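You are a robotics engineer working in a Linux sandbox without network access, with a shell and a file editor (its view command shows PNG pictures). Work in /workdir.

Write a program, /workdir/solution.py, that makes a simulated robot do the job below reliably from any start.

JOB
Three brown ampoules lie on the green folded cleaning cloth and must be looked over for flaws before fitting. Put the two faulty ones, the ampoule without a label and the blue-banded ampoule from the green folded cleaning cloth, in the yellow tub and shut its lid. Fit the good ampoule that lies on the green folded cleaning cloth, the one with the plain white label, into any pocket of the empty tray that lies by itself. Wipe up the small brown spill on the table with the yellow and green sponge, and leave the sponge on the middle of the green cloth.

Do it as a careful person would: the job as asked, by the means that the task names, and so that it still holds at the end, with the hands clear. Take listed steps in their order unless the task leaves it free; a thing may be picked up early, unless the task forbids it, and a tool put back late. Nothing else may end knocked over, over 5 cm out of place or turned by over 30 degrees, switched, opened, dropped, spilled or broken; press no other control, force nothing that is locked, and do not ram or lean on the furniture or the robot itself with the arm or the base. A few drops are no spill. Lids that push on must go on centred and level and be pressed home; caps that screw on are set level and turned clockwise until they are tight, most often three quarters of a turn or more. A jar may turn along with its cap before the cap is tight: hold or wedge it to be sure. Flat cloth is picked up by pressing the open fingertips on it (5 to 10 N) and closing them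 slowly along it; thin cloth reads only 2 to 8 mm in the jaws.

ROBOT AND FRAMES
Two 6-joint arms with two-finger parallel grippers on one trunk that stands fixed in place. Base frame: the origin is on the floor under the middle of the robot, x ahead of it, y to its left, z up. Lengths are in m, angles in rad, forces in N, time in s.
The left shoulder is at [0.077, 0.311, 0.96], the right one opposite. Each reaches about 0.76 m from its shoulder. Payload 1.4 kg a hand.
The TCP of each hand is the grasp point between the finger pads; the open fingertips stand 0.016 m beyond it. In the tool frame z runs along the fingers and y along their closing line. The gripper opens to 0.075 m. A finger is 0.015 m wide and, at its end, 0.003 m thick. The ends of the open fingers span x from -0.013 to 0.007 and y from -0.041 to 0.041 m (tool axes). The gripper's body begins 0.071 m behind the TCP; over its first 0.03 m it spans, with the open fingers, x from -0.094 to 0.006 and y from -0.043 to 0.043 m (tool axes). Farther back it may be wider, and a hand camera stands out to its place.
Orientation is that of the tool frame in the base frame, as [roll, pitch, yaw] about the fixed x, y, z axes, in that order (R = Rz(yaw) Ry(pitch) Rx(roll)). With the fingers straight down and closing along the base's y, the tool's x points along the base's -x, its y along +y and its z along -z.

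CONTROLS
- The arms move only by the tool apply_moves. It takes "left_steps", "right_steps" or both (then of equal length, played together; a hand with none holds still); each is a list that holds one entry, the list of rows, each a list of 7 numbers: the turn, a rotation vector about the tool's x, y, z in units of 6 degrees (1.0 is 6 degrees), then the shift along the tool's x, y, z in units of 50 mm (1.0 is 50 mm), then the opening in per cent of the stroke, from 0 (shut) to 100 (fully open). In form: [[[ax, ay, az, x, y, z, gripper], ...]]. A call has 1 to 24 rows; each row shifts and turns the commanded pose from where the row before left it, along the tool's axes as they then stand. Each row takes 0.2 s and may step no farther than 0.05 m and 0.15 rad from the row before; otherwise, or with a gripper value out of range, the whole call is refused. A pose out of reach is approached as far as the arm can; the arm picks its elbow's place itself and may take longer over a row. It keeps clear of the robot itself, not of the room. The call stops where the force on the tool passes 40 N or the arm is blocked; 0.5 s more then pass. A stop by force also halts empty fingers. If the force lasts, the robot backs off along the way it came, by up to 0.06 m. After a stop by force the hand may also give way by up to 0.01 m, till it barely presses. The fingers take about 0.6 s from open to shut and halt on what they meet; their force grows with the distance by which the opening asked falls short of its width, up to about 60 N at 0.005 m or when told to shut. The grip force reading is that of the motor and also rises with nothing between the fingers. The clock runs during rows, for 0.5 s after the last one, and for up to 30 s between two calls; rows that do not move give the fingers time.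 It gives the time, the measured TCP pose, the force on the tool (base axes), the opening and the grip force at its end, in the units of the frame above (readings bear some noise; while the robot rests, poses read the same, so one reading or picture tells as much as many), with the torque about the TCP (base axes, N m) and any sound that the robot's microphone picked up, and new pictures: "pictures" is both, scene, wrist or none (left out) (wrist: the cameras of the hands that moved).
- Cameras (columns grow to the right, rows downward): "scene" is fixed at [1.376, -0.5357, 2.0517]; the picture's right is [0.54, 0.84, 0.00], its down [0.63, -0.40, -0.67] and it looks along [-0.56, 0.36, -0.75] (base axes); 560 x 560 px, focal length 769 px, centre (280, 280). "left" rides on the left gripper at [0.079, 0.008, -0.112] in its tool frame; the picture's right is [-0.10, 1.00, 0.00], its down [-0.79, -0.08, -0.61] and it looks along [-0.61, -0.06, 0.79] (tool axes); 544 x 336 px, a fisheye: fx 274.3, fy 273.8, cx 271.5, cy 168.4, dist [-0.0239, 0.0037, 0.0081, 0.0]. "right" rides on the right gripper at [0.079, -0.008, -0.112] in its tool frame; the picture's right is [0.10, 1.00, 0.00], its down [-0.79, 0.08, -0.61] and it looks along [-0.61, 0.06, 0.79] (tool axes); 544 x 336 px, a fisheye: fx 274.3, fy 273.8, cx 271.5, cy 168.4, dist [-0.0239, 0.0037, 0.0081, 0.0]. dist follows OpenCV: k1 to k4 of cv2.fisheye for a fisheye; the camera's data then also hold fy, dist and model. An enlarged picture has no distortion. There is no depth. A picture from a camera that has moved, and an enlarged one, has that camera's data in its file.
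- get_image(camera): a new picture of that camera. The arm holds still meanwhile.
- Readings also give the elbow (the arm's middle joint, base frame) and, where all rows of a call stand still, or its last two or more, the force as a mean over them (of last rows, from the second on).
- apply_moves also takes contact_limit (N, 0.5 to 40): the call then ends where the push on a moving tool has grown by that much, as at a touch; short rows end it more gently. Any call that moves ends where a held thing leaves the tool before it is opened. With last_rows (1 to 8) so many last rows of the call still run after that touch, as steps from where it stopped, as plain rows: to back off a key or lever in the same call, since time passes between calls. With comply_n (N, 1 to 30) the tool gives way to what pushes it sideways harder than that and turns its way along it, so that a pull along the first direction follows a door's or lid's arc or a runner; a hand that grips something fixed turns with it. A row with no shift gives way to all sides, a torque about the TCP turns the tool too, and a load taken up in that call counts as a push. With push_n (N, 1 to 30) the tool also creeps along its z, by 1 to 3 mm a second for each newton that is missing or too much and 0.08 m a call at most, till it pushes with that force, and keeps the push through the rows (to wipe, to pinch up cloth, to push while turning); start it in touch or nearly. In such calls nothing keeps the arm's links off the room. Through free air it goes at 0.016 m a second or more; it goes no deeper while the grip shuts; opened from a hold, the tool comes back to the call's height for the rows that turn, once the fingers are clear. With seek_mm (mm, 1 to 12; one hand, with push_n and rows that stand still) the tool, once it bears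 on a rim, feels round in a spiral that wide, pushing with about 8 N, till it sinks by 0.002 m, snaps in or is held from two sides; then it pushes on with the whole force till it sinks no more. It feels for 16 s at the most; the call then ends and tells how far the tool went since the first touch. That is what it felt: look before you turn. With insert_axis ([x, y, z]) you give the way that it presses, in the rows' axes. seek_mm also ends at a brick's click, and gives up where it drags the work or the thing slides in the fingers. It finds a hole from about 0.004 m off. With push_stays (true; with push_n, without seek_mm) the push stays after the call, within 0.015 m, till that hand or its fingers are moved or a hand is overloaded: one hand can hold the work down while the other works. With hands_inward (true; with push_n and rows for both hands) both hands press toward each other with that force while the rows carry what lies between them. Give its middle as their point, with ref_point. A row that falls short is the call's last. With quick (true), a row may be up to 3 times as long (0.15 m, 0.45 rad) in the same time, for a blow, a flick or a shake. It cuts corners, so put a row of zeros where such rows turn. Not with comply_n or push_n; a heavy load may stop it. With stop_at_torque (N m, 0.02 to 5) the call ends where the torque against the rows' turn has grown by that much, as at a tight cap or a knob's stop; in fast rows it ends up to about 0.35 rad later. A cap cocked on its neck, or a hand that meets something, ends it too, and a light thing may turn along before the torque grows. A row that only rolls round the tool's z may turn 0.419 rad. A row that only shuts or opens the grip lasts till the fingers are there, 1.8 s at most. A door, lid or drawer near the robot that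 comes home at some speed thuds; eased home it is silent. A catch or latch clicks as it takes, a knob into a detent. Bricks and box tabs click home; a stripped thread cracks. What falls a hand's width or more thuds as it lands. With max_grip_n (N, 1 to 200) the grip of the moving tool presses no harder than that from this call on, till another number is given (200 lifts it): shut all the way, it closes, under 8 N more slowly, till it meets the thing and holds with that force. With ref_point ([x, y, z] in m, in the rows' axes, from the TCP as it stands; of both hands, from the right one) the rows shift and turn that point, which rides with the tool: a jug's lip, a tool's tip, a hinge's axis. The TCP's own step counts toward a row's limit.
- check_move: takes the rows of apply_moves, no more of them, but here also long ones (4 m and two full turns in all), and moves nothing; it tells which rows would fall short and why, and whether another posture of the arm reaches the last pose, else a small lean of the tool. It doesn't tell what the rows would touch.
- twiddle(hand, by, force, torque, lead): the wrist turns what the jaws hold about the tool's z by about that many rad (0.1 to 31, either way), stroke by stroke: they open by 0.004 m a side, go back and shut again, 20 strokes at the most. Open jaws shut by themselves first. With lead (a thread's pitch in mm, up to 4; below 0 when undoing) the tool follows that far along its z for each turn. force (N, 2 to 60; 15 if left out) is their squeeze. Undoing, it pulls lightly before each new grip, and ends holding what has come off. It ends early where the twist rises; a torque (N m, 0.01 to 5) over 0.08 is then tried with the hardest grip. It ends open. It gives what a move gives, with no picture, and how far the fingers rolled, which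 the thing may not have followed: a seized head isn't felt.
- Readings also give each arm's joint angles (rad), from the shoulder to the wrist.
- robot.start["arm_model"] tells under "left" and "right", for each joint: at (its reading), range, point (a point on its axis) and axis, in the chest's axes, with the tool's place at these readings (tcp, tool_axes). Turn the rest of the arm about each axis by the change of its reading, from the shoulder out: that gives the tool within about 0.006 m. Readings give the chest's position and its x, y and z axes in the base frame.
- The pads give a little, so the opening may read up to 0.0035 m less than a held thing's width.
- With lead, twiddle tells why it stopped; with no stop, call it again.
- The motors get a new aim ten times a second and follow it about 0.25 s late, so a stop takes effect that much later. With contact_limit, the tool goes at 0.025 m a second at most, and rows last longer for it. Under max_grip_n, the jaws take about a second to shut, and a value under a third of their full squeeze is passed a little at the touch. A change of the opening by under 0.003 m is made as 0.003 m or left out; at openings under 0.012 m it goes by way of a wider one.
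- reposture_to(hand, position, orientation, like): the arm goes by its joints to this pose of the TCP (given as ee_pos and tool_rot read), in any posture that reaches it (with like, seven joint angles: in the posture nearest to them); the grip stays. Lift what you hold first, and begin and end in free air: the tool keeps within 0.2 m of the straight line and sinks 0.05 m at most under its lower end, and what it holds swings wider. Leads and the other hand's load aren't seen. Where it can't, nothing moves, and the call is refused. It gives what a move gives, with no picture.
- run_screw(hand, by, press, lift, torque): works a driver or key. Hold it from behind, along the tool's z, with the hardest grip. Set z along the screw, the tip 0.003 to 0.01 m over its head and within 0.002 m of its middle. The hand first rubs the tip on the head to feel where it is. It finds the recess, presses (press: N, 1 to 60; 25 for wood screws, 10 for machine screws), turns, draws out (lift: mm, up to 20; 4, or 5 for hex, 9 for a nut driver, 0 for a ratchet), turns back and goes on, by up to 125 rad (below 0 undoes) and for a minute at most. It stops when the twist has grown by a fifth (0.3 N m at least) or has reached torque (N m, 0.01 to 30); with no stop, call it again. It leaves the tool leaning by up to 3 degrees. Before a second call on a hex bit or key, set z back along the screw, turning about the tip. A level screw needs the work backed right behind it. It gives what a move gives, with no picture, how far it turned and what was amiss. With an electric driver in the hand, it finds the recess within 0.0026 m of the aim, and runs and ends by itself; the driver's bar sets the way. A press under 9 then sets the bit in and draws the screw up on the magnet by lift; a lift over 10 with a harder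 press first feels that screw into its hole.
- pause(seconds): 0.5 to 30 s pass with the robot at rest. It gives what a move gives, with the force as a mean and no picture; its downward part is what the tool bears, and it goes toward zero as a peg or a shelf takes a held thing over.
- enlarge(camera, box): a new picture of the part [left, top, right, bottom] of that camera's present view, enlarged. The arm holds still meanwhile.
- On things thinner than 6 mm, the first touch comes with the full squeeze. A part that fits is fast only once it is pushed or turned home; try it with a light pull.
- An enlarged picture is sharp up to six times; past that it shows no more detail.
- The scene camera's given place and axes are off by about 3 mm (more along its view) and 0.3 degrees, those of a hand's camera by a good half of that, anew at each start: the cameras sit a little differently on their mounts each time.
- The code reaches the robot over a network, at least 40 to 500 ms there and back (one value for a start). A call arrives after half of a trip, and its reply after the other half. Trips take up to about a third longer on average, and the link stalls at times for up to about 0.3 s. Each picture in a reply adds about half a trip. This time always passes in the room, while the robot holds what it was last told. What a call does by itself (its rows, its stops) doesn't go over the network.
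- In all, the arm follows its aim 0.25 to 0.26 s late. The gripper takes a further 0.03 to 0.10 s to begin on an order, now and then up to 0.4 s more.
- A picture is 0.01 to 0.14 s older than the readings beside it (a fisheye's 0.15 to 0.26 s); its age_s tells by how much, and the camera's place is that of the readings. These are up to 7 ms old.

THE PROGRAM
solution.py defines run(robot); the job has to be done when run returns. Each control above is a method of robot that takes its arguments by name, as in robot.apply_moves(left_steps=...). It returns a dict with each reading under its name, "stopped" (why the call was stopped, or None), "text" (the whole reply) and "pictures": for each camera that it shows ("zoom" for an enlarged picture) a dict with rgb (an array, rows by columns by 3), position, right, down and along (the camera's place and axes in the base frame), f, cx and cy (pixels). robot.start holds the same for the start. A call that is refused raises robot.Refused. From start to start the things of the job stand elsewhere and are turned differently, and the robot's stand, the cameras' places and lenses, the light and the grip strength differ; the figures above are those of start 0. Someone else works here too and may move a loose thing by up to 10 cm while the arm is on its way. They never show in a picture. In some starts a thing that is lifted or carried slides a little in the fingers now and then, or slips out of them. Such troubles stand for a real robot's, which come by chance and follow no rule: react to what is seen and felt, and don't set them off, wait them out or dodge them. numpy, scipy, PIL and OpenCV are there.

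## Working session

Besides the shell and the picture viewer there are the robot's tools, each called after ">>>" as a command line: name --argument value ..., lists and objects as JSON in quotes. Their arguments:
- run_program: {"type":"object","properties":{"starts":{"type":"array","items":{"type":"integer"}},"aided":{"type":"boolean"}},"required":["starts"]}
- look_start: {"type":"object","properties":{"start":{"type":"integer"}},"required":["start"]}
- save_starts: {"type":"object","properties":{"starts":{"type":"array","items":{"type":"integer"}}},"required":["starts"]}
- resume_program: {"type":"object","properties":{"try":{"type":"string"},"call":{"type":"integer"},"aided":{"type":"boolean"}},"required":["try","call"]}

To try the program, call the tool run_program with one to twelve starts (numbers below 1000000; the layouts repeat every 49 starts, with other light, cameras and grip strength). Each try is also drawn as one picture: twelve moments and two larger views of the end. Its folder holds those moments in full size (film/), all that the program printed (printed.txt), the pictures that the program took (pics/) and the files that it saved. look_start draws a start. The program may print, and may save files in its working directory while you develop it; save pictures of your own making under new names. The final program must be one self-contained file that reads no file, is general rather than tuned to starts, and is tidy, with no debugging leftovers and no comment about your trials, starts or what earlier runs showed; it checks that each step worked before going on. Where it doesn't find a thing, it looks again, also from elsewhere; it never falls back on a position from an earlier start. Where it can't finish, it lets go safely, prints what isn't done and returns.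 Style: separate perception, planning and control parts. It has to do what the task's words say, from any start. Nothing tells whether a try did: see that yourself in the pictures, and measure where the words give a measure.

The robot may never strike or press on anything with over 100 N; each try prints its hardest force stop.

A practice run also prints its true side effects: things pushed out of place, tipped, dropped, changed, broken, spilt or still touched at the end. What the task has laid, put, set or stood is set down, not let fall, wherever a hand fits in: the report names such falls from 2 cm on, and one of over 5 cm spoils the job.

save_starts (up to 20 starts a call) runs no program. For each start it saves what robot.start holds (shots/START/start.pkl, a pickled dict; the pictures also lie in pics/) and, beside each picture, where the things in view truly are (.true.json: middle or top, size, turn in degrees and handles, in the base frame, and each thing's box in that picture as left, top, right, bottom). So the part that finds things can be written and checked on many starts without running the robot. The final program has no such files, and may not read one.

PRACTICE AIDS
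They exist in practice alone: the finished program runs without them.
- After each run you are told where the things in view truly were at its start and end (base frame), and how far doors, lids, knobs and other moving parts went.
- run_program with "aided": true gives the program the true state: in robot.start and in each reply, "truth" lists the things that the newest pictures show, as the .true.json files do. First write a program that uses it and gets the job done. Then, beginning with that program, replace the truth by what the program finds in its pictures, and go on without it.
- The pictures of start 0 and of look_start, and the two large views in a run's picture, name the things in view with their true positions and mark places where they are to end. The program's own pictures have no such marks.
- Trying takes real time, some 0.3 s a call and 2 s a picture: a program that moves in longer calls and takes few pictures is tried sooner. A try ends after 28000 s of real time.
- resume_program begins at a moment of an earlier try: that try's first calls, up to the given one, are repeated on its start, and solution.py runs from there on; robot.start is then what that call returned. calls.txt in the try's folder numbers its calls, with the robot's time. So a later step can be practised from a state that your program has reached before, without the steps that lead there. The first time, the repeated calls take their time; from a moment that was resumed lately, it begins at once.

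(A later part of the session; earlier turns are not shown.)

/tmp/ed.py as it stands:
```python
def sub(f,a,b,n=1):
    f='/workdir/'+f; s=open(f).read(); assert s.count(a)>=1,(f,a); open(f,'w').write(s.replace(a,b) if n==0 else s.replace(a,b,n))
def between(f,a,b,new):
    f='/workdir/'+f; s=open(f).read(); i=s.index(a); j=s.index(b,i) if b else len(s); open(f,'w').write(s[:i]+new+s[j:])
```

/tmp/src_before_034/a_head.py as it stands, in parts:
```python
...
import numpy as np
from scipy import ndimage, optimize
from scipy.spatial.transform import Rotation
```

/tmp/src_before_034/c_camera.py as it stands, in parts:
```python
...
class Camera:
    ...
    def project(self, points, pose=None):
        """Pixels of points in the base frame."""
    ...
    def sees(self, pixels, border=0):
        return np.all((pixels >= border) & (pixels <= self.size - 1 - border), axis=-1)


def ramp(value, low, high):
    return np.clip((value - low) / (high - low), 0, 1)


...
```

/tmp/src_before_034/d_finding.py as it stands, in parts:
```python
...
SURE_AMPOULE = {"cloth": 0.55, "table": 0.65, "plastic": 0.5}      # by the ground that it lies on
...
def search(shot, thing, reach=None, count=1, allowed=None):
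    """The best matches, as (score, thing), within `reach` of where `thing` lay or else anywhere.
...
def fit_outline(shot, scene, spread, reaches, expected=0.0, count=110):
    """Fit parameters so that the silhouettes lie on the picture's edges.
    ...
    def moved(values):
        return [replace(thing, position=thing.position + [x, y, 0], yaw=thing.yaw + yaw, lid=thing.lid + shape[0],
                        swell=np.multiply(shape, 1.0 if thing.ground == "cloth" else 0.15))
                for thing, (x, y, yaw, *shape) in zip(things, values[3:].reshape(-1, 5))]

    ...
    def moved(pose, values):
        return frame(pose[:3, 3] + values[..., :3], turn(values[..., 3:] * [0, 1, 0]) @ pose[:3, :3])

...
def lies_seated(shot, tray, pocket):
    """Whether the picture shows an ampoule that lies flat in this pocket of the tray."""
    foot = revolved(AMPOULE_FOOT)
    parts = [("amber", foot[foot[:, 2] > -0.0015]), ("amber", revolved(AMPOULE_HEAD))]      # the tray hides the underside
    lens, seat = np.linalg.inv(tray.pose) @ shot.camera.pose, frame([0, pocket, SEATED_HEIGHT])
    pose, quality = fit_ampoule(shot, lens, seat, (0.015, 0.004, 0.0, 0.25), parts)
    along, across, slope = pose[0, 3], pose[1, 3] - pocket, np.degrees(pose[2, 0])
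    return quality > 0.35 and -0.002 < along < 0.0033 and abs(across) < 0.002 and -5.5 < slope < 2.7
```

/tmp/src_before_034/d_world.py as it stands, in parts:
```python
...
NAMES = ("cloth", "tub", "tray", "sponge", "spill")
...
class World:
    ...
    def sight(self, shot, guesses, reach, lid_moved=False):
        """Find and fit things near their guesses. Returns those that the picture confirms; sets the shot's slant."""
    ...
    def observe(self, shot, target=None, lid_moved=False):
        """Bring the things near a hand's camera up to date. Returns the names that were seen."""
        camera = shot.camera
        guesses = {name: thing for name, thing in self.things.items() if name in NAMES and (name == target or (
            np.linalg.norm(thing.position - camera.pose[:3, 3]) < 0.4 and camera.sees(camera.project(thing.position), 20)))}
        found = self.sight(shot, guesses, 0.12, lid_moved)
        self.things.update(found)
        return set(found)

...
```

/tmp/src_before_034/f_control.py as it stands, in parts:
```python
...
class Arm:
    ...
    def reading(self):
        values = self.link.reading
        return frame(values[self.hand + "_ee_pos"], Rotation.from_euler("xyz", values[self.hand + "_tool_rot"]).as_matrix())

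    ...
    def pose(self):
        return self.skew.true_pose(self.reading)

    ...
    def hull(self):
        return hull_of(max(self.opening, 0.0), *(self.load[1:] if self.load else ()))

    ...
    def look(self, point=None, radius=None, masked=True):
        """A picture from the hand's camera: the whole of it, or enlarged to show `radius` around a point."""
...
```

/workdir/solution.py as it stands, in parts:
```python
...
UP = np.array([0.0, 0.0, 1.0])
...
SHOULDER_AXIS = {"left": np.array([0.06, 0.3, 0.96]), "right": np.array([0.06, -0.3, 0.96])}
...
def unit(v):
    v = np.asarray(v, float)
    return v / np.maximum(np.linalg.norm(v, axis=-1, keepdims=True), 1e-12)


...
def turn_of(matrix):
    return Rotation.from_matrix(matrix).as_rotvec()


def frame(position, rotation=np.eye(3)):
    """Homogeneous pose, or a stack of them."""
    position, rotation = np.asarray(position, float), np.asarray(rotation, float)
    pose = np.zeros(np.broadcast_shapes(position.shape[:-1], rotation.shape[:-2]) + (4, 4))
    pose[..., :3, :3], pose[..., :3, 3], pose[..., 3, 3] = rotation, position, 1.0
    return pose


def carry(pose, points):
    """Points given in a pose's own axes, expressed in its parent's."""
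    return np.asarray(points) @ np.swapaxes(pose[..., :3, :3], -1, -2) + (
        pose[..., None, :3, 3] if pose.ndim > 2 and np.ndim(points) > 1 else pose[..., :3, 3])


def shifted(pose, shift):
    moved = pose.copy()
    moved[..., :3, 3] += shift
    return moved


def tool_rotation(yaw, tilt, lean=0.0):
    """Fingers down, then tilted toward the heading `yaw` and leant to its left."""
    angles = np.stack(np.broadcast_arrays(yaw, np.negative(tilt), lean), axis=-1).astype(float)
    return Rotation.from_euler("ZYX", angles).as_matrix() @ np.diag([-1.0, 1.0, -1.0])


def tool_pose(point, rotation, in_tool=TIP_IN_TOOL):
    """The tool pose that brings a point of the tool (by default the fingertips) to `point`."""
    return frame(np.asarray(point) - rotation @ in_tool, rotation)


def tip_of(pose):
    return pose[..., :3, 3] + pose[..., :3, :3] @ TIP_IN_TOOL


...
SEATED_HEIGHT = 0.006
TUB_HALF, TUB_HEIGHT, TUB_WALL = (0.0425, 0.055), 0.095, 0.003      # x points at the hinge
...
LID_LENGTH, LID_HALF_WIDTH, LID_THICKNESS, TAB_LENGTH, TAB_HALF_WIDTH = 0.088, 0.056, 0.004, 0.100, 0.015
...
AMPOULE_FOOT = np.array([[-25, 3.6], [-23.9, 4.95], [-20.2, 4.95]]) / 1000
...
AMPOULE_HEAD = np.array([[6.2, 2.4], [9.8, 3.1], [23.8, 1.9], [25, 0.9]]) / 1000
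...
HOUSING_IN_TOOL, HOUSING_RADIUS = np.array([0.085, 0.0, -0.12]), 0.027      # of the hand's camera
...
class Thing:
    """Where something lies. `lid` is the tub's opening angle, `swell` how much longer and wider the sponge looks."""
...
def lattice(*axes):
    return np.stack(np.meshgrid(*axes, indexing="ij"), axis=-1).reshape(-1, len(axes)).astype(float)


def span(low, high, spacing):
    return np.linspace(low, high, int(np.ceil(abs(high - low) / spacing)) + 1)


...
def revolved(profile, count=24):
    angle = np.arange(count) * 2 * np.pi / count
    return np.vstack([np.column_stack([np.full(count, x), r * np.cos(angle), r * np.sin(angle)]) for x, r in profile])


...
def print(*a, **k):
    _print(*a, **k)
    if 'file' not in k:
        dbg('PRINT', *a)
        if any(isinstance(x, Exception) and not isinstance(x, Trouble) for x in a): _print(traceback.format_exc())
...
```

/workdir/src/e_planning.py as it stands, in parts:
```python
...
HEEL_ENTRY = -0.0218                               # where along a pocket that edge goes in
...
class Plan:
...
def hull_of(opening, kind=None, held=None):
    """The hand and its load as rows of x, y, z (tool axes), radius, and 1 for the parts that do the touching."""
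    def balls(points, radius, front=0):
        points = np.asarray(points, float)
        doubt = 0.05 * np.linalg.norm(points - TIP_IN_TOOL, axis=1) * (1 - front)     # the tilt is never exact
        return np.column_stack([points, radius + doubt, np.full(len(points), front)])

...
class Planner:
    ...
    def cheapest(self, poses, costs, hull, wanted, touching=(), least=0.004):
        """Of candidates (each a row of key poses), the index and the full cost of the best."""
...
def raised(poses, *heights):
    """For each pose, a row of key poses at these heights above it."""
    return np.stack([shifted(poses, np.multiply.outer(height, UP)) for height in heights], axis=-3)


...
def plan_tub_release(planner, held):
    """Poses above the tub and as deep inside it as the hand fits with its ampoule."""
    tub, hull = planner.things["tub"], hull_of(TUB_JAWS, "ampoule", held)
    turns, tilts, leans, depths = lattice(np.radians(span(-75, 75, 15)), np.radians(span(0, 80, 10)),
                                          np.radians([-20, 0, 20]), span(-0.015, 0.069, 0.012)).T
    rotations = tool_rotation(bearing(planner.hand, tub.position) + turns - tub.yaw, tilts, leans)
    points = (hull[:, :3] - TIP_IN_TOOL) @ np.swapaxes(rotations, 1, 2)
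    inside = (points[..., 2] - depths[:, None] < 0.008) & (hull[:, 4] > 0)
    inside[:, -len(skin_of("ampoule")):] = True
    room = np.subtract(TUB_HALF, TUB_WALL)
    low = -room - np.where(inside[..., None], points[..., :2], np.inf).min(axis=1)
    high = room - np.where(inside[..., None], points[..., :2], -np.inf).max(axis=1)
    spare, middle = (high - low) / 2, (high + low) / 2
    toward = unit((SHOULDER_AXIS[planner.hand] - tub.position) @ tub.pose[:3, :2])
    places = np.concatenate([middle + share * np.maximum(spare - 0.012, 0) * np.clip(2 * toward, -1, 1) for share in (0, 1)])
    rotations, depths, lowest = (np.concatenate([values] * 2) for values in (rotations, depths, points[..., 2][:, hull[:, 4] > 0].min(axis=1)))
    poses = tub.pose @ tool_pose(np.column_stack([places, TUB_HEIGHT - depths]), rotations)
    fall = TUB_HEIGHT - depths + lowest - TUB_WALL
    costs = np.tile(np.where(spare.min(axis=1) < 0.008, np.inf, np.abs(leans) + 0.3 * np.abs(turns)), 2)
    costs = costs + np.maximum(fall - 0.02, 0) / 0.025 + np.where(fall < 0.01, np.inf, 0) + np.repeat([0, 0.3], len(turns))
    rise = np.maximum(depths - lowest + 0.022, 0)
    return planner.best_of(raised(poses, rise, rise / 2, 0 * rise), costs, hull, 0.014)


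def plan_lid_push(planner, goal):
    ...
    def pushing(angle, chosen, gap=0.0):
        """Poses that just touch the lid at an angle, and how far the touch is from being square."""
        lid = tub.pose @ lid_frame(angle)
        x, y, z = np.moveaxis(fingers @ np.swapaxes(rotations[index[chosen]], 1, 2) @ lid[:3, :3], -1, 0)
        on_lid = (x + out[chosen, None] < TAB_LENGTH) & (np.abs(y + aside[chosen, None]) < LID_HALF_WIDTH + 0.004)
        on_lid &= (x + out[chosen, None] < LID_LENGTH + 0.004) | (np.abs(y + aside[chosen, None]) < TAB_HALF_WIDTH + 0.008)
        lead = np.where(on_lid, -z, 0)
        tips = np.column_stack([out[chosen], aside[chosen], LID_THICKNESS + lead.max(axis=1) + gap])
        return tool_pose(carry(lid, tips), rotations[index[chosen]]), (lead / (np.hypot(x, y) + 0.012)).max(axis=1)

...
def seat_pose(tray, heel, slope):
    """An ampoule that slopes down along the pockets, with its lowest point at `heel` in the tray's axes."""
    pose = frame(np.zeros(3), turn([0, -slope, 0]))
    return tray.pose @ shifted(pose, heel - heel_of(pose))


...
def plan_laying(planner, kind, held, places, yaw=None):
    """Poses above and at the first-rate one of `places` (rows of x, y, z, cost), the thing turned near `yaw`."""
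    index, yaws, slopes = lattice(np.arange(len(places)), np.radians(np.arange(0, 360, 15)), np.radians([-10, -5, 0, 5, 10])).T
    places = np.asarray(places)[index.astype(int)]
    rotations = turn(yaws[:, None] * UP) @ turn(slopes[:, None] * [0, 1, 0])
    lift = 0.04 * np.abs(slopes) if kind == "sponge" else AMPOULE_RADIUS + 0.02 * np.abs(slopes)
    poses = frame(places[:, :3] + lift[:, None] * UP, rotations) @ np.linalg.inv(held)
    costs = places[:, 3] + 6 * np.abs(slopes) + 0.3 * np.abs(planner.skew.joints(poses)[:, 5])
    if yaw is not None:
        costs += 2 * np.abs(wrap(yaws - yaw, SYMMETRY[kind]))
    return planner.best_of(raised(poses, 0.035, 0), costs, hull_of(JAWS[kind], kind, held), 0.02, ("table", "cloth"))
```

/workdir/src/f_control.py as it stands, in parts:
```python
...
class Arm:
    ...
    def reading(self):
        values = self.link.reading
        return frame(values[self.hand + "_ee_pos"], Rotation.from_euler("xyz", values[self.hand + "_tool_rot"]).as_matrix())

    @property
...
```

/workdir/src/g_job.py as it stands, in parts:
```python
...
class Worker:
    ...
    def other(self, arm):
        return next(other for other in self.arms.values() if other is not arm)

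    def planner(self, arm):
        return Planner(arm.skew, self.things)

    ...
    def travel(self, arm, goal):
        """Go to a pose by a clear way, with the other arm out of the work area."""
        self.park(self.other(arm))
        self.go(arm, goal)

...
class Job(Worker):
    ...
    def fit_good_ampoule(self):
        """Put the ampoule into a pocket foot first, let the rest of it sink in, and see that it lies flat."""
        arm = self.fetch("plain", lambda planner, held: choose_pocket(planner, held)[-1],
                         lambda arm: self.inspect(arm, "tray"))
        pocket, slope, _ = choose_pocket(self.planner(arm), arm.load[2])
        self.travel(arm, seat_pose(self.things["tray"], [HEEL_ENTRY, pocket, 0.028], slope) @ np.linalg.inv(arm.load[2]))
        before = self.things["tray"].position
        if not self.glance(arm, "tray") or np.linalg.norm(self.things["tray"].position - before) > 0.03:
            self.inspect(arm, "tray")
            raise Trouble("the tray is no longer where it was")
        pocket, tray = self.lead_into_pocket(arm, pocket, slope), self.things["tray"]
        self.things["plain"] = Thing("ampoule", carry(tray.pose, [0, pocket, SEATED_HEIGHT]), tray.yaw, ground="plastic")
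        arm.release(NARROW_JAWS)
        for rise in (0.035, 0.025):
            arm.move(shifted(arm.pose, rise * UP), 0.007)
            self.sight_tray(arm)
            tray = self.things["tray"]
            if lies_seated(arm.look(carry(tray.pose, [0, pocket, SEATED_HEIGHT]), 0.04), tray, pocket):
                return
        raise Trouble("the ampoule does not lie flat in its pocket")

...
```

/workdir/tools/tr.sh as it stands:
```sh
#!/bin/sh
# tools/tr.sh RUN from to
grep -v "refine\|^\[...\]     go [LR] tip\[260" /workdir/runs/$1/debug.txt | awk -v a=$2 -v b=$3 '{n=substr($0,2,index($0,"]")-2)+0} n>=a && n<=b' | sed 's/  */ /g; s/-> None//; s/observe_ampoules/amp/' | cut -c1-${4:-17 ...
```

```bash
cd /workdir && tools/tr.sh 036_start1006 0 60 190; tools/tr.sh 033_start1006 20 56 170 | grep -i "tub\|grip"
```

```text
[ 1] grip L 0.021  0.021 tip[485, 115, 811] t25
[ 1] > recover 
[ 2] > discard blue
[ 2] > find_ampoule blue
[ 3] go L tip[461, 125, 818] t7  [2.0, -0.0, -1.7]
[ 5] sight #0 -> {spill[341, -165, 720] y0, tub[587, -88, 720] y-14 lid118, tray[340, 12, 720] y0} 
[ 6] amp #1 blue -> False {ampoule[399, 165, 745] y-0}
[ 7] go L tip[416, 87, 895] t7  [1.2, -0.9, 1.0]
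[ 9] sight #2 -> {cloth[395, 210, 720] y0} 
[ 10] amp #3 blue -> True {ampoule[399, 164, 745] y-1, ampoule[542, -18, 725] y20}
[ 10] > pick R blue
[ 11] go L tip[258, 469, 993] t5  [-2.2, -3.9, 2.1]
[ 12] grip R 0.021  0.0211 tip[233, -472, 995] t2
[ 13] go R tip[508, -19, 775] t37  [-1.3, -1.4, 0.5]
[ 15] sight #4 -> {tub[584, -96, 720] y-15 lid120} 
[ 16] amp #5 blue -> True {ampoule[399, 164, 745] y-1, ampoule[539, -34, 725] y15}
[ 25] lower R tip[524, -38, 733] t37 0.033 -> True tip[522, -39, 724] t37 F[-6.6, -6.2, 7.6]
[ 27] grip R 0 15  0.0093 tip[523, -37, 724] t36
[ 29] go R tip[593, -98, 840] t30  [2.3, 2.6, 0.5]
[ 31] tub_is_below R -> False 
[ 31] > inspect R tub
[ 32] go R tip[499, -129, 931] t19  [-0.9, 0.3, -4.4]
[ 34] sight #7 -> {sponge[592, -238, 720] y-3} 
[ 35] sight #8 -> {cloth[387, 223, 720] y0} 
[ 35] sight #8 -> {} 
[ 35] sight #8 -> {tray[343, 12, 720] y-0} 
[ 35] sight #8 -> {} 
[ 36] go R tip[495, -208, 985] t19  [2.7, 4.1, 6.7]
[ 38] sight #9 -> {tub[593, -119, 720] y-7 lid119} 
[ 39] go R tip[608, -131, 852] t22  [4.9, 1.7, 2.2]
[ 41] tub_is_below R -> True 
[ 45] grip R 0.019  0.0192 tip[603, -131, 775] t21
[ 47] PRINT result None
[ 21] sight #8 -> {tub[583, -66, 720] y-16 lid124, tray[336, 35, 720] y-1} 
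[ 22] > inspect R tub
[ 25] sight #10 -> {tub[583, -97, 720] y-15 lid118, sponge[597, -242, 720] y-1} 
[ 31] grip L 0.032  0.0318 tip[360, 230, 817] t7
[ 44] grip L 0 15  0.0094 tip[388, 275, 741] t6
[ 49] tub_is_below L -> True 
[ 53] grip L 0.019  0.0194 tip[586, -93, 804] t50
[ 55] PRINT done: put the ampoule without a label in the tub
```

```bash
cd /workdir && cat build.sh; awk 'length>120{print FILENAME":"FNR": "$0}' src/*.py; python3 -m pyflakes --version; python3 -m pycodestyle --version; cat src/b1_geometry.py; sed -n 60,100p src/b2_shapes.py; cat src/c_camera.py
```

```text
#!/bin/sh
cd /workdir
if [ "$1" = final ]; then cat src/*.py > solution.py; else cat src/*.py tools/debug.py $2 > solution.py; fi
python3 -c "import ast;ast.parse(open('solution.py').read())" && wc -l solution.py
src/c_camera.py:110:             "on cloth": not_green * (1 - wood * ramp(light, -0.7, -0.4)), "paper": neutral * ramp(blue - red, -0.25, -0.12),
src/d_finding.py:256:     trials = moved(guess, lattice(*(span(-most, most, step) for most, step in zip(play, (0.001, 0.001, 0.0015, 0.075)))))
src/d_finding.py:269:     values, confirmed = fit_outline(shot, scene, np.clip(play, 1e-5, [0.003, 0.002, 0.003, 0.1]), (0.0015, 0.001, 0.0005))
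src/d_finding.py:285:     parts = [("amber", foot[foot[:, 2] > -0.0015]), ("amber", revolved(AMPOULE_HEAD))]      # the tray hides the underside
src/d_world.py:89:             np.linalg.norm(thing.position - camera.pose[:3, 3]) < 0.4 and camera.sees(camera.project(thing.position), 20)))}
src/d_world.py:121:             matches = [thing for score, thing in search(shot, guess, reach, 3, allowed)[::-1] if score > SURE_AMPOULE[ground]]
src/e_planning.py:74:              balls(lattice(span(-0.01, 0.06, 0.018), [0], [-0.117]), 0.014), balls([HOUSING_IN_TOOL], HOUSING_RADIUS - 0.003)]
src/e_planning.py:167:         lengths = 1.2 * (out_length[:, None] + in_length) + np.linalg.norm(tip_of(outs)[:, None] - tip_of(overs), axis=-1)
src/e_planning.py:219:         flip, twist, tilt, lean, along = lattice([0, 180], span(-12, 12, 6), tilts, span(-8, 8, 4), span(-0.02, 0.02, 0.01)).T
src/e_planning.py:225:     return tool_pose(points, tool_rotation(thing.yaw + flip + twist, tilt, lean)), np.linalg.inv(aligned) @ thing.pose, costs
src/e_planning.py:297:     places = np.concatenate([middle + share * np.maximum(spare - 0.012, 0) * np.clip(2 * toward, -1, 1) for share in (0, 1)])
src/e_planning.py:298:     rotations, depths, lowest = (np.concatenate([values] * 2) for values in (rotations, depths, points[..., 2][:, hull[:, 4] > 0].min(axis=1)))
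src/e_planning.py:302:     costs = costs + np.maximum(fall - 0.02, 0) / 0.025 + np.where(fall < 0.01, np.inf, 0) + np.repeat([0, 0.3], len(turns))
src/e_planning.py:310:     yaws, tilts, leans = lattice(np.radians(span(-100, 100, 12.5)), np.radians(span(0, 80, 10)), np.radians(span(-60, 60, 20))).T
src/e_planning.py:320:         on_lid &= (x + out[chosen, None] < LID_LENGTH + 0.004) | (np.abs(y + aside[chosen, None]) < TAB_HALF_WIDTH + 0.008)
src/e_planning.py:364:     chosen, cost = planner.cheapest(raised(poses, 0.03, 0), costs, hull_of(0.016, "ampoule", held), 0.015, ("table", "tray"))
src/e_planning.py:380:     index, yaws, slopes = lattice(np.arange(len(places)), np.radians(np.arange(0, 360, 15)), np.radians([-10, -5, 0, 5, 10])).T
src/f_control.py:54:         return frame(values[self.hand + "_ee_pos"], Rotation.from_euler("xyz", values[self.hand + "_tool_rot"]).as_matrix())
src/f_control.py:82:             rows = np.column_stack([np.degrees(turn_of(steps[:, :3, :3])) / 6, steps[:, :3, 3] / 0.05, [percent] * len(steps)])
src/g_job.py:235:         reaches = [np.linalg.norm((places - SHOULDER_AXIS[each.hand])[:, :2], axis=1) for each in (arm, self.other(arm))]
src/g_job.py:294:                 ways = np.array([shifted(arm.pose, 0.03 * way) for way in (UP, unit(UP - arm.pose[:3, 2]), -arm.pose[:3, 2])])
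src/g_job.py:459:         self.travel(arm, seat_pose(self.things["tray"], [HEEL_ENTRY, pocket, 0.028], slope) @ np.linalg.inv(arm.load[2]))
src/g_job.py:465:         self.things["plain"] = Thing("ampoule", carry(tray.pose, [0, pocket, SEATED_HEIGHT]), tray.yaw, ground="plastic")

# =============================================================================
# Geometry and kinematics
# =============================================================================

UP = np.array([0.0, 0.0, 1.0])
HANDS = ("left", "right")
SHOULDER_AXIS = {"left": np.array([0.06, 0.3, 0.96]), "right": np.array([0.06, -0.3, 0.96])}
SHOULDER_OFFSET, UPPER_ARM, FOREARM, FOREARM_CRANK, WRIST_LINK = 0.02, 0.264, 0.2522, 0.2402, 0.0741
WRIST_IN_TOOL = np.array([-0.044, 0.0, -0.1662])
TIP_IN_TOOL = np.array([0.0, 0.0, 0.016])
STROKE = 0.075
JOINT_LOW = np.array([-2.0, -1.45, 0.36, -1.47, -1.45, -1.99])
JOINT_HIGH = np.array([2.0, 1.98, 2.72, 1.47, 1.45, 1.99])


def unit(v):
    v = np.asarray(v, float)
    return v / np.maximum(np.linalg.norm(v, axis=-1, keepdims=True), 1e-12)


def wrap(angle, period=2 * np.pi):
    return (angle + period / 2) % period - period / 2


def heading(yaw):
    yaw = np.asarray(yaw, float)
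    return np.stack([np.cos(yaw), np.sin(yaw), np.zeros_like(yaw)], axis=-1)


def turn(rotvec):
    shape = np.shape(rotvec)
    return Rotation.from_rotvec(np.reshape(rotvec, (-1, 3))).as_matrix().reshape(*shape, 3)


def turn_of(matrix):
    return Rotation.from_matrix(matrix).as_rotvec()


def frame(position, rotation=np.eye(3)):
    """Homogeneous pose, or a stack of them."""
    position, rotation = np.asarray(position, float), np.asarray(rotation, float)
    pose = np.zeros(np.broadcast_shapes(position.shape[:-1], rotation.shape[:-2]) + (4, 4))
    pose[..., :3, :3], pose[..., :3, 3], pose[..., 3, 3] = rotation, position, 1.0
    return pose


def carry(pose, points):
    """Points given in a pose's own axes, expressed in its parent's."""
    return np.asarray(points) @ np.swapaxes(pose[..., :3, :3], -1, -2) + (
        pose[..., None, :3, 3] if pose.ndim > 2 and np.ndim(points) > 1 else pose[..., :3, 3])


def shifted(pose, shift):
    moved = pose.copy()
    moved[..., :3, 3] += shift
    return moved


def tool_rotation(yaw, tilt, lean=0.0):
    """Fingers down, then tilted toward the heading `yaw` and leant to its left."""
    angles = np.stack(np.broadcast_arrays(yaw, np.negative(tilt), lean), axis=-1).astype(float)
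    return Rotation.from_euler("ZYX", angles).as_matrix() @ np.diag([-1.0, 1.0, -1.0])


def tool_pose(point, rotation, in_tool=TIP_IN_TOOL):
    """The tool pose that brings a point of the tool (by default the fingertips) to `point`."""
    return frame(np.asarray(point) - rotation @ in_tool, rotation)


def tip_of(pose):
    return pose[..., :3, 3] + pose[..., :3, :3] @ TIP_IN_TOOL


def slanted(pose, slant):
    """A pose tilted about the base's x and y and raised, by the three parts of `slant`."""
    return frame(pose[..., :3, 3] + slant[2] * UP, turn([slant[0], slant[1], 0.0]) @ pose[..., :3, :3])


def gap_between(a, b):
    """Distance and angle between two poses."""
    return np.linalg.norm(a[:3, 3] - b[:3, 3]), np.linalg.norm(turn_of(a[:3, :3].T @ b[:3, :3]))


def line_between(a, b, step, angle_step=0.11):
    """Poses from a (left out) to b with the fingertips on a straight line."""
    start, end, twist = tip_of(a), tip_of(b), turn_of(a[:3, :3].T @ b[:3, :3])
    count = int(np.ceil(max(np.linalg.norm(end - start) / step, np.linalg.norm(twist) / angle_step, 1)))
    share = np.arange(1, count + 1)[:, None] / count
    return tool_pose(start + share * (end - start), a[:3, :3] @ turn(share * twist))


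def bearing(hand, point):
    """The heading in which an arm reaches out to a point."""
    offset = point - SHOULDER_AXIS[hand]
    return np.arctan2(offset[..., 1], offset[..., 0])


def solve_arm(hand, pose):
    """Joint angles (base, shoulder, elbow bend, wrist pitch, wrist yaw, roll) for tool poses."""
    x, z = pose[..., :3, 0], pose[..., :3, 2]
    wrist = pose[..., :3, 3] + pose[..., :3, :3] @ WRIST_IN_TOOL - SHOULDER_AXIS[hand]
    base = np.arctan2(wrist[..., 1], wrist[..., 0])
    out, side = heading(base), heading(base + np.pi / 2)
    sideways = np.sum(z * side, axis=-1)
    link = unit(z - sideways[..., None] * side)
    knuckle = wrist - WRIST_LINK * link
    reach, height = np.sum(knuckle * out, axis=-1) - SHOULDER_OFFSET, knuckle[..., 2]
    cosine = (reach ** 2 + height ** 2 - UPPER_ARM ** 2 - FOREARM ** 2) / (2 * UPPER_ARM * FOREARM)
    bend = np.arccos(np.clip(cosine, -1, 1))
    shoulder = np.arctan2(reach, height) - np.arctan2(FOREARM * np.sin(bend), UPPER_ARM + FOREARM * np.cos(bend))
    pitch = np.arctan2(-link[..., 2], np.sum(link * out, axis=-1)) - (shoulder + bend + FOREARM_CRANK - np.pi / 2)
    across = np.cross(side, link)
    roll = np.arctan2(np.sum(x * np.cross(z, across), axis=-1), np.sum(x * across, axis=-1))
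    return np.stack([base, shoulder, bend, wrap(pitch), np.arcsin(np.clip(sideways, -1, 1)), roll], axis=-1)


def arm_links(hand, joints):
    """Elbow, knuckle (wrist pitch joint), wrist yaw axis and tool pose for joint angles."""
    base, shoulder, bend, pitch, yaw, roll = np.moveaxis(np.asarray(joints)[..., None], -2, 0)
    out, side = heading(base[..., 0]), heading(base[..., 0] + np.pi / 2)
    elbow = SHOULDER_AXIS[hand] + (SHOULDER_OFFSET + UPPER_ARM * np.sin(shoulder)) * out
    elbow = elbow + UPPER_ARM * np.cos(shoulder) * UP
    knuckle = elbow + FOREARM * (np.sin(shoulder + bend) * out + np.cos(shoulder + bend) * UP)
    slope = shoulder + bend + FOREARM_CRANK - np.pi / 2 + pitch
    link = np.cos(slope) * out - np.sin(slope) * UP
    z, across = np.cos(yaw) * link + np.sin(yaw) * side, np.cross(side, link)
    x = np.cos(roll) * across + np.sin(roll) * np.cross(z, across)
    rotation = np.stack([x, np.cross(z, x), z], axis=-1)
    return elbow, knuckle, across, frame(knuckle + WRIST_LINK * link - rotation @ WRIST_IN_TOOL, rotation)


def joint_margin(joints):
    """How far (rad) the joints stay inside their working ranges; negative when out of reach."""
    return np.minimum(joints - JOINT_LOW, JOINT_HIGH - joints).min(axis=-1)


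class Skew:
    """How far a hand truly stands from where its motors read it."""

    def __init__(self, hand):
        self.hand, self.learnt = hand, False
        self.offsets = np.zeros(6)          # of the joints
        self.slant = np.zeros(3)            # what the last picture showed beyond them

    def usual_pose(self, reading):
        return arm_links(self.hand, solve_arm(self.hand, reading) + self.offsets)[3]

    def true_pose(self, reading):
        return slanted(self.usual_pose(reading), self.slant)

    def joints(self, true_pose):
        """What the joints read when the hand truly stands at a pose."""
        return solve_arm(self.hand, slanted(true_pose, -self.slant)) - self.offsets

    def reading(self, true_pose):
        return arm_links(self.hand, self.joints(true_pose))[3]

    def learn(self, reading, true_pose):
        self.offsets = solve_arm(self.hand, true_pose) - solve_arm(self.hand, reading)
        self.slant, self.learnt = np.zeros(3), True
def block(half, low, high, bevel=0.0):
    """Corners of an upright block with bevelled upright edges."""
    x, y = half
    return np.unique(np.vstack([lattice([-x, x], [bevel - y, y - bevel], [low, high]),
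                                lattice([bevel - x, x - bevel], [-y, y], [low, high])]), axis=0)


def revolved(profile, count=24):
    angle = np.arange(count) * 2 * np.pi / count
    return np.vstack([np.column_stack([np.full(count, x), r * np.cos(angle), r * np.sin(angle)]) for x, r in profile])


def lid_frame(angle):
    """The lid's axes in the tub's: x from the hinge to the tab, z out of its outer face."""
    angle = np.asarray(angle, float)
    zero = np.zeros_like(angle)
    return frame(HINGE, turn(np.stack([zero, angle, zero], axis=-1)) @ np.diag([-1.0, -1.0, 1.0]))


def lid_corners(angle):
    return carry(lid_frame(angle), lattice([0.003, LID_LENGTH], [-LID_HALF_WIDTH, LID_HALF_WIDTH], [0, LID_THICKNESS]))


def finger_points(side, opening, spacing):
    """Points on one finger's edges and outer face, in tool axes."""
    points = []
    for z in np.unique(np.concatenate([span(0.016, -0.064, spacing), FINGER_SECTIONS[:, 0]]).round(4)):
        back, thickness = (np.interp(-z, -FINGER_SECTIONS[:, 0], FINGER_SECTIONS[:, k]) for k in (1, 2))
        points += [lattice(span(back, FINGER_FRONT, 2 * spacing), [opening / 2 + thickness], [z]),
                   lattice([back, FINGER_FRONT], [opening / 2], [z])]
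    return np.vstack(points) * [1, side, 1]


def palm_points(spacing):
    """Points on the gripper's body, in tool axes."""
    half = (0.0515, 0.043)
    return np.vstack([rim_of(half, z, spacing) for z in (-0.062, -0.075, -0.088)]
                     + [sheet_of(half, -0.062, 1.5 * spacing, 0.015)]) + [-0.0455, 0, 0]


# =============================================================================
# Perception: cameras and colours
# =============================================================================

class Camera:
    """A pinhole or fisheye camera at a pose (axes: right, down, along)."""

    def __init__(self, picture):
        axes = np.column_stack([picture["right"], picture["down"], picture["along"]])
        self.pose = frame(picture["position"], Rotation.from_matrix(axes).as_matrix())
        self.focal = np.array([picture["f"], picture.get("fy", picture["f"])])
        self.centre = np.array([picture["cx"], picture["cy"]]) - 0.5
        self.size = np.array(picture["rgb"].shape[1::-1])
        self.lens = None
        if picture.get("model") == "fisheye":
            angle = np.linspace(0, 1.5, 300)
            self.lens = angle, angle * np.polyval([*picture["dist"][::-1], 1.0], angle ** 2)

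    def project(self, points, pose=None):
        """Pixels of points in the base frame."""
        pose = self.pose if pose is None else pose
        local = (np.asarray(points) - pose[:3, 3]) @ pose[:3, :3]
        if self.lens is None:
            flat = local[..., :2] / np.maximum(local[..., 2:], 1e-3)
        else:
            off_axis = np.arctan2(np.linalg.norm(local[..., :2], axis=-1), local[..., 2])
            flat = unit(local[..., :2]) * np.interp(off_axis, *self.lens)[..., None]
        return self.centre + self.focal * flat

    def rays(self, pixels):
        """Unit directions, in the base frame, in which pixels look."""
        flat = (np.asarray(pixels, float) - self.centre) / self.focal
        if self.lens is not None:
            off_axis = np.interp(np.linalg.norm(flat, axis=-1), *self.lens[::-1])
            flat = unit(flat) * np.tan(off_axis)[..., None]
        return unit(np.concatenate([flat, np.ones_like(flat[..., :1])], axis=-1)) @ self.pose[:3, :3].T

    def cast(self, pixels, height):
        """Where the pixels' rays meet a level plane."""
        rays = self.rays(pixels)
        return self.pose[:3, 3] + rays * (height - self.pose[2, 3]) / np.minimum(rays[..., 2:], -1e-3)

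    def sees(self, pixels, border=0):
        return np.all((pixels >= border) & (pixels <= self.size - 1 - border), axis=-1)


def ramp(value, low, high):
    return np.clip((value - low) / (high - low), 0, 1)


def sample(image, pixels, outside=0.0):
    """Bilinear look-up of an image at a two-dimensional array of pixels."""
    return cv2.remap(image, pixels.astype(np.float32), None, cv2.INTER_LINEAR,
                     borderMode=cv2.BORDER_CONSTANT, borderValue=[outside] * 4)


class Shot:
    """A picture, with its colours measured against the wood of the table."""

    WOOD = np.array([0.12, -0.48, 0.0])      # log(R/G), log(B/G), log(G)
    CLOTH = np.array([-0.52, -0.50, -0.42])

    def __init__(self, picture, reading=None, skew=None, hiding=()):
        """A hand's picture comes with that hand's `reading` and `skew`; `hiding` lists point sets in the way."""
        self.camera, self.wrist, self.slant, self.tilt_doubt = Camera(picture), None, np.zeros(3), 0.0
        self.clear = np.ones(picture["rgb"].shape[:2], np.float32)
        for points in hiding:
            cv2.fillConvexPoly(self.clear, cv2.convexHull(self.camera.project(points).round().astype(np.int32)), 0)
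        if skew:
            self.wrist, self.mount = skew.usual_pose(reading), np.linalg.inv(reading) @ self.camera.pose
            self.tilt_doubt = 0.02 if skew.learnt else 0.07
            self.take_slant(skew.slant)
        margin = 2 * int(0.008 * self.camera.focal[0]) + 1
        self.clear = cv2.erode(self.clear, np.ones((margin, margin)))
        log = np.log(cv2.GaussianBlur(picture["rgb"].astype(np.float32), (0, 0), 0.7) + 4)
        self.tones = np.dstack([log[..., 0] - log[..., 1], log[..., 2] - log[..., 1], log[..., 1]])
        self.tones -= self._cast().astype(np.float32)
        self.colours = self._colours()

    def _cast(self):
        """The picture's colour cast and exposure, from the wood or else the cloth."""
        tones = self.tones[::3, ::3][self.clear[::3, ::3] > 0]
        red, blue, light = tones.T
        wood = (red > -0.06) & (red < 0.33) & (blue < -0.24) & (blue > -0.85) & (light > np.log(105))
        for mask, nominal in ((wood, self.WOOD), (red < -0.25, self.CLOTH)):
            if mask.mean() > 0.04:
                return np.median(tones[mask], axis=0) - nominal
        return np.array([0.0, 0.0, np.log(200)])

    def _colours(self):
        """For each colour, how well (0 to 1) every pixel shows it."""
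        red, blue, light = np.moveaxis(self.tones, -1, 0)
        neutral = ramp(-np.abs(red), -0.28, -0.16) * ramp(light, -1.2, -0.9)
        pale = neutral * ramp(blue, -0.38, -0.22)
        shaded_white = neutral * ramp(blue + 0.35 * np.clip(-light, 0, 0.4), -0.40, -0.26)
        mustard = ramp(-blue, 0.63, 0.85) * ramp(red, -0.12, -0.02)
        amber = ramp(red - blue, 0.35, 0.85) * ramp(light, -2.0, -1.5)
        glass = ramp(red - blue, 0.15, 0.4) * np.maximum(ramp(red, 0.16, 0.26), ramp(-light, 0.45, 0.7))
        glass = np.maximum(glass, ramp(-light, 1.1, 1.4))
        wood = ramp(blue, -0.88, -0.70) * ramp(-blue, 0.20, 0.32) * ramp(red, -0.12, 0.0) * ramp(-red, -0.30, -0.20)
        wood *= ramp(light, -1.1, -0.8)
        green, not_green = ramp(-red, 0.10, 0.27) * ramp(-blue, 0.0, 0.12), ramp(red, -0.44, -0.24)
        grey = cv2.GaussianBlur(blue - 0.65 * red, (0, 0), 1.2)        # the scourer is greyer than the cloth
        scourer = green * ramp(grey - np.percentile(np.append(grey[green * self.clear > 0.9], 0), 20), 0.04, 0.09)
        return {
            "wood": wood, "not wood": 1 - wood, "amber": amber, "glass": glass, "not glass": 1 - glass, "pale": pale,
            "green": green, "not green": not_green, "scourer": scourer, "not scourer": 1 - scourer,
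            "on cloth": not_green * (1 - wood * ramp(light, -0.7, -0.4)), "paper": neutral * ramp(blue - red, -0.25, -0.12),
            "plastic": pale * ramp(-light, -0.08, 0.04), "dark": ramp(-light, -0.7, 0.5),
            "mustard": mustard, "tub": np.maximum(mustard, 0.5 * shaded_white),
            "white": shaded_white, "lid": np.maximum(shaded_white, 0.5 * mustard),
            "tea": ramp(red + 0.17 * blue, 0.055, 0.095) * ramp(-blue, 0.55, 0.70),
            "blue": ramp(blue - red, 0.35, 0.70) * ramp(blue, 0.05, 0.20),
        }

    def pose_with(self, slant):
        """The camera's pose if the hand stands `slant` off its usual skew."""
        return self.camera.pose if self.wrist is None else slanted(self.wrist, slant) @ self.mount

    def take_slant(self, slant):
        self.slant, self.camera.pose = slant, self.pose_with(slant)

    def top_view(self, image, grid, height):
        """An image laid on a level plane; zero where the camera cannot see the plane."""
        pixels = self.camera.project(np.dstack([grid, np.full(grid.shape[:2], height)]))
        return sample(image * self.clear, pixels)
python3.13: No module named pyflakes
python3.13: No module named pycodestyle
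```

```bash
cd /workdir && python3 - <<'EOF'
exec(open('/tmp/ed.py').read())
sub('src/c_camera.py','''            "on cloth": not_green * (1 - wood * ramp(light, -0.7, -0.4)), "paper": neutral * ramp(blue - red, -0.25, -0.12),
''','''            "on cloth": not_green * (1 - wood * ramp(light, -0.7, -0.4)),
            "paper": neutral * ramp(blue - red, -0.25, -0.12),
''')
f='src/d_finding.py'
sub(f,'''    trials = moved(guess, lattice(*(span(-most, most, step) for most, step in zip(play, (0.001, 0.001, 0.0015, 0.075)))))
''','''    steps = (0.001, 0.001, 0.0015, 0.075)
    trials = moved(guess, lattice(*(span(-most, most, step) for most, step in zip(play, steps))))
''')
sub(f,'''    values, confirmed = fit_outline(shot, scene, np.clip(play, 1e-5, [0.003, 0.002, 0.003, 0.1]), (0.0015, 0.001, 0.0005))
''','''    spread = np.clip(play, 1e-5, [0.003, 0.002, 0.003, 0.1])
    values, confirmed = fit_outline(shot, scene, spread, (0.0015, 0.001, 0.0005))
''')
sub(f,'''    foot = revolved(AMPOULE_FOOT)
    parts = [("amber", foot[foot[:, 2] > -0.0015]), ("amber", revolved(AMPOULE_HEAD))]      # the tray hides the underside
''','''    foot = revolved(AMPOULE_FOOT)
    foot = foot[foot[:, 2] > -0.0015]       # the tray hides the underside
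    parts = [("amber", foot), ("amber", revolved(AMPOULE_HEAD))]
''')
f='src/d_world.py'
between(f,'        camera = shot.camera\n        guesses','        found = self.sight(shot, guesses, 0.12','''        def in_view(point):
            return np.linalg.norm(point - camera.pose[:3, 3]) < 0.4 and camera.sees(camera.project(point), 20)

        camera = shot.camera
        guesses = {name: thing for name, thing in self.things.items()
                   if name in NAMES and (name == target or in_view(thing.position))}
''')
sub(f,'''            matches = [thing for score, thing in search(shot, guess, reach, 3, allowed)[::-1] if score > SURE_AMPOULE[ground]]
''','''            matches = [thing for score, thing in search(shot, guess, reach, 3, allowed)[::-1]
                       if score > SURE_AMPOULE[ground]]
''')
f='src/e_planning.py'
sub(f,'''             balls(lattice(span(-0.01, 0.06, 0.018), [0], [-0.117]), 0.014), balls([HOUSING_IN_TOOL], HOUSING_RADIUS - 0.003)]
''','''             balls(lattice(span(-0.01, 0.06, 0.018), [0], [-0.117]), 0.014),
             balls([HOUSING_IN_TOOL], HOUSING_RADIUS - 0.003)]
''')
sub(f,'''        lengths = 1.2 * (out_length[:, None] + in_length) + np.linalg.norm(tip_of(outs)[:, None] - tip_of(overs), axis=-1)
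''','''        lengths = np.linalg.norm(tip_of(outs)[:, None] - tip_of(overs), axis=-1)
        lengths += 1.2 * (out_length[:, None] + in_length)
''')
sub(f,'''        flip, twist, tilt, lean, along = lattice([0, 180], span(-12, 12, 6), tilts, span(-8, 8, 4), span(-0.02, 0.02, 0.01)).T
''','''        leans, alongs = span(-8, 8, 4), span(-0.02, 0.02, 0.01)
        flip, twist, tilt, lean, along = lattice([0, 180], span(-12, 12, 6), tilts, leans, alongs).T
''')
sub(f,'''    return tool_pose(points, tool_rotation(thing.yaw + flip + twist, tilt, lean)), np.linalg.inv(aligned) @ thing.pose, costs
''','''    poses = tool_pose(points, tool_rotation(thing.yaw + flip + twist, tilt, lean))
    return poses, np.linalg.inv(aligned) @ thing.pose, costs
''')
between(f,'''    places = np.concatenate([middle + share''','''    rise = np.maximum(depths''','''    places = np.concatenate([middle, middle + np.maximum(spare - 0.012, 0) * np.clip(2 * toward, -1, 1)])
    lowest = points[:, hull[:, 4] > 0, 2].min(axis=1)
    fall = TUB_HEIGHT - depths + lowest - TUB_WALL
    costs = np.abs(leans) + 0.3 * np.abs(turns) + np.maximum(fall - 0.02, 0) / 0.025
    costs[(spare.min(axis=1) < 0.008) | (fall < 0.01)] = np.inf
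    rotations, depths, lowest = (np.concatenate([values] * 2) for values in (rotations, depths, lowest))
    poses = tub.pose @ tool_pose(np.column_stack([places, TUB_HEIGHT - depths]), rotations)
''')
sub(f,'''raised(poses, rise, rise / 2, 0 * rise), costs, hull, 0.014)''','''raised(poses, rise, rise / 2, 0 * rise), np.append(costs, costs + 0.3), hull, 0.014)''')
sub(f,'''    yaws, tilts, leans = lattice(np.radians(span(-100, 100, 12.5)), np.radians(span(0, 80, 10)), np.radians(span(-60, 60, 20))).T
''','''    yaws, tilts, leans = np.radians(lattice(span(-100, 100, 12.5), span(0, 80, 10), span(-60, 60, 20))).T
''')
sub(f,'''        on_lid = (x + out[chosen, None] < TAB_LENGTH) & (np.abs(y + aside[chosen, None]) < LID_HALF_WIDTH + 0.004)
        on_lid &= (x + out[chosen, None] < LID_LENGTH + 0.004) | (np.abs(y + aside[chosen, None]) < TAB_HALF_WIDTH + 0.008)
''','''        along, across = x + out[chosen, None], np.abs(y + aside[chosen, None])
        on_lid = (along < TAB_LENGTH) & (across < LID_HALF_WIDTH + 0.004)
        on_lid &= (along < LID_LENGTH + 0.004) | (across < TAB_HALF_WIDTH + 0.008)
''')
sub(f,'''    chosen, cost = planner.cheapest(raised(poses, 0.03, 0), costs, hull_of(0.016, "ampoule", held), 0.015, ("table", "tray"))
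''','''    hull = hull_of(0.016, "ampoule", held)
    chosen, cost = planner.cheapest(raised(poses, 0.03, 0), costs, hull, 0.015, ("table", "tray"))
''')
sub(f,'''    index, yaws, slopes = lattice(np.arange(len(places)), np.radians(np.arange(0, 360, 15)), np.radians([-10, -5, 0, 5, 10])).T
''','''    index, yaws, slopes = lattice(range(len(places)), np.radians(range(0, 360, 15)), np.radians(span(-10, 10, 5))).T
''')
sub(f,'"""Poses above and at the first-rate one of `places`','"""Poses above and at the best of `places`')
f='src/f_control.py'
sub(f,'''        values = self.link.reading
        return frame(values[self.hand + "_ee_pos"], Rotation.from_euler("xyz", values[self.hand + "_tool_rot"]).as_matrix())
''','''        position, angles = (self.link.reading[self.hand + key] for key in ("_ee_pos", "_tool_rot"))
        return frame(position, Rotation.from_euler("xyz", angles).as_matrix())
''')
sub(f,'''            rows = np.column_stack([np.degrees(turn_of(steps[:, :3, :3])) / 6, steps[:, :3, 3] / 0.05, [percent] * len(steps)])
''','''            turns, shifts = np.degrees(turn_of(steps[:, :3, :3])) / 6, steps[:, :3, 3] / 0.05
            rows = np.column_stack([turns, shifts, [percent] * len(steps)])
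''')
f='src/g_job.py'
sub(f,'''        reaches = [np.linalg.norm((places - SHOULDER_AXIS[each.hand])[:, :2], axis=1) for each in (arm, self.other(arm))]
        from_tub = np.linalg.norm(places - self.things["tub"].position, axis=1)
        costs = 30 * np.maximum(np.maximum(reaches[0] - 0.03, reaches[1]), 0.46) + 30 * np.maximum(0.16 - from_tub, 0)
''','''        points = SHOULDER_AXIS[arm.hand], SHOULDER_AXIS[self.other(arm).hand], self.things["tub"].position
        from_arm, from_other, from_tub = (np.linalg.norm((places - point)[:, :2], axis=1) for point in points)
        costs = 30 * np.maximum(np.maximum(from_arm - 0.03, from_other), 0.46) + 30 * np.maximum(0.16 - from_tub, 0)
''')
sub(f,'''                ways = np.array([shifted(arm.pose, 0.03 * way) for way in (UP, unit(UP - arm.pose[:3, 2]), -arm.pose[:3, 2])])
''','''                back = -arm.pose[:3, 2]
                ways = np.array([shifted(arm.pose, 0.03 * way) for way in (UP, unit(UP + back), back)])
''')
sub(f,'''        self.travel(arm, seat_pose(self.things["tray"], [HEEL_ENTRY, pocket, 0.028], slope) @ np.linalg.inv(arm.load[2]))
''','''        above = seat_pose(self.things["tray"], [HEEL_ENTRY, pocket, 0.028], slope)
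        self.travel(arm, above @ np.linalg.inv(arm.load[2]))
''')
sub(f,'''        self.things["plain"] = Thing("ampoule", carry(tray.pose, [0, pocket, SEATED_HEIGHT]), tray.yaw, ground="plastic")
''','''        seat = [0, pocket, SEATED_HEIGHT]
        self.things["plain"] = Thing("ampoule", carry(tray.pose, seat), tray.yaw, ground="plastic")
''')
sub(f,'arm.look(carry(tray.pose, [0, pocket, SEATED_HEIGHT]), 0.04)','arm.look(carry(tray.pose, seat), 0.04)')
sub('src/a_head.py','from scipy import ndimage, optimize','from scipy import ndimage')
EOF
awk 'length>120{print FILENAME":"FNR": "$0}' src/*.py; ./build.sh final; python3 - <<'EOF'
import ast,re,collections
s=open('/workdir/solution.py').read(); t=ast.parse(s)
uses=collections.Counter()
for n in ast.walk(t):
    if isinstance(n,ast.Name) and isinstance(n.ctx,ast.Load): uses[n.id]+=1
    if isinstance(n,ast.Attribute) and isinstance(n.ctx,ast.Load): uses[n.attr]+=1
for n in ast.walk(t):
    if isinstance(n,(ast.FunctionDef,ast.ClassDef)) and not uses[n.name] and not n.name.startswith('__'): print('unused def',n.name)
    if isinstance(n,ast.Name) and isinstance(n.ctx,ast.Store) and not uses[n.id] and n.id!='_': print('unused name',n.id)
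    if isinstance(n,ast.Attribute) and isinstance(n.ctx,ast.Store) and not uses[n.attr]: print('unused attr',n.attr)
    if isinstance(n,ast.alias) and not uses[(n.asname or n.name)]: print('unused import',n.name)
    if isinstance(n,ast.FunctionDef):
        loads={x.id for x in ast.walk(n) if isinstance(x,ast.Name) and isinstance(x.ctx,ast.Load)}
        for x in ast.walk(n):
            if isinstance(x,ast.Name) and isinstance(x.ctx,ast.Store) and x.id not in loads and x.id!='_': print('unused local',n.name,x.id)
            if isinstance(x,ast.arg) and x.arg not in loads and x.arg!='self': print('unused arg',n.name,x.arg)
for c in re.findall(r'"([a-z ]+)":',s[s.index('return {\n            "wood"'):s.index('def pose_with')]):
    if s.count(f'"{c}"')<2: print('colour',c)
EOF
grep -n "optimize" tools/*.py | head -3; head -14 solution.py; grep -n -B3 "^# ====" solution.py | sed -n 1,30p
```

```text
1982 solution.py
unused arg any_purpose planner
unused arg any_purpose held
unused local lay name
colour not scourer
"""Ampoule inspection job for a two-armed robot."""
from dataclasses import dataclass, replace
from functools import cache

import cv2
import numpy as np
from scipy import ndimage
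from scipy.spatial.transform import Rotation


# =============================================================================
# Geometry and kinematics
# =============================================================================

8-from scipy.spatial.transform import Rotation
9-
10-
11:# =============================================================================
12-# Geometry and kinematics
13:# =============================================================================
--
170-        self.slant, self.learnt = np.zeros(3), True
171-
172-
173:# =============================================================================
174-# Shapes of the gripper and of the things (own axes, z = 0 where a thing rests)
175:# =============================================================================
--
267-                     + [sheet_of(half, -0.062, 1.5 * spacing, 0.015)]) + [-0.0455, 0, 0]
268-
269-
270:# =============================================================================
271-# Perception: cameras and colours
272:# =============================================================================
--
396-        return sample(image * self.clear, pixels)
397-
398-
399:# =============================================================================
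400-# Perception: finding things in a picture and fitting their outlines
401:# =============================================================================
--
688-    return quality > 0.35 and -0.002 < along < 0.0033 and abs(across) < 0.002 and -5.5 < slope < 2.7
689-
```

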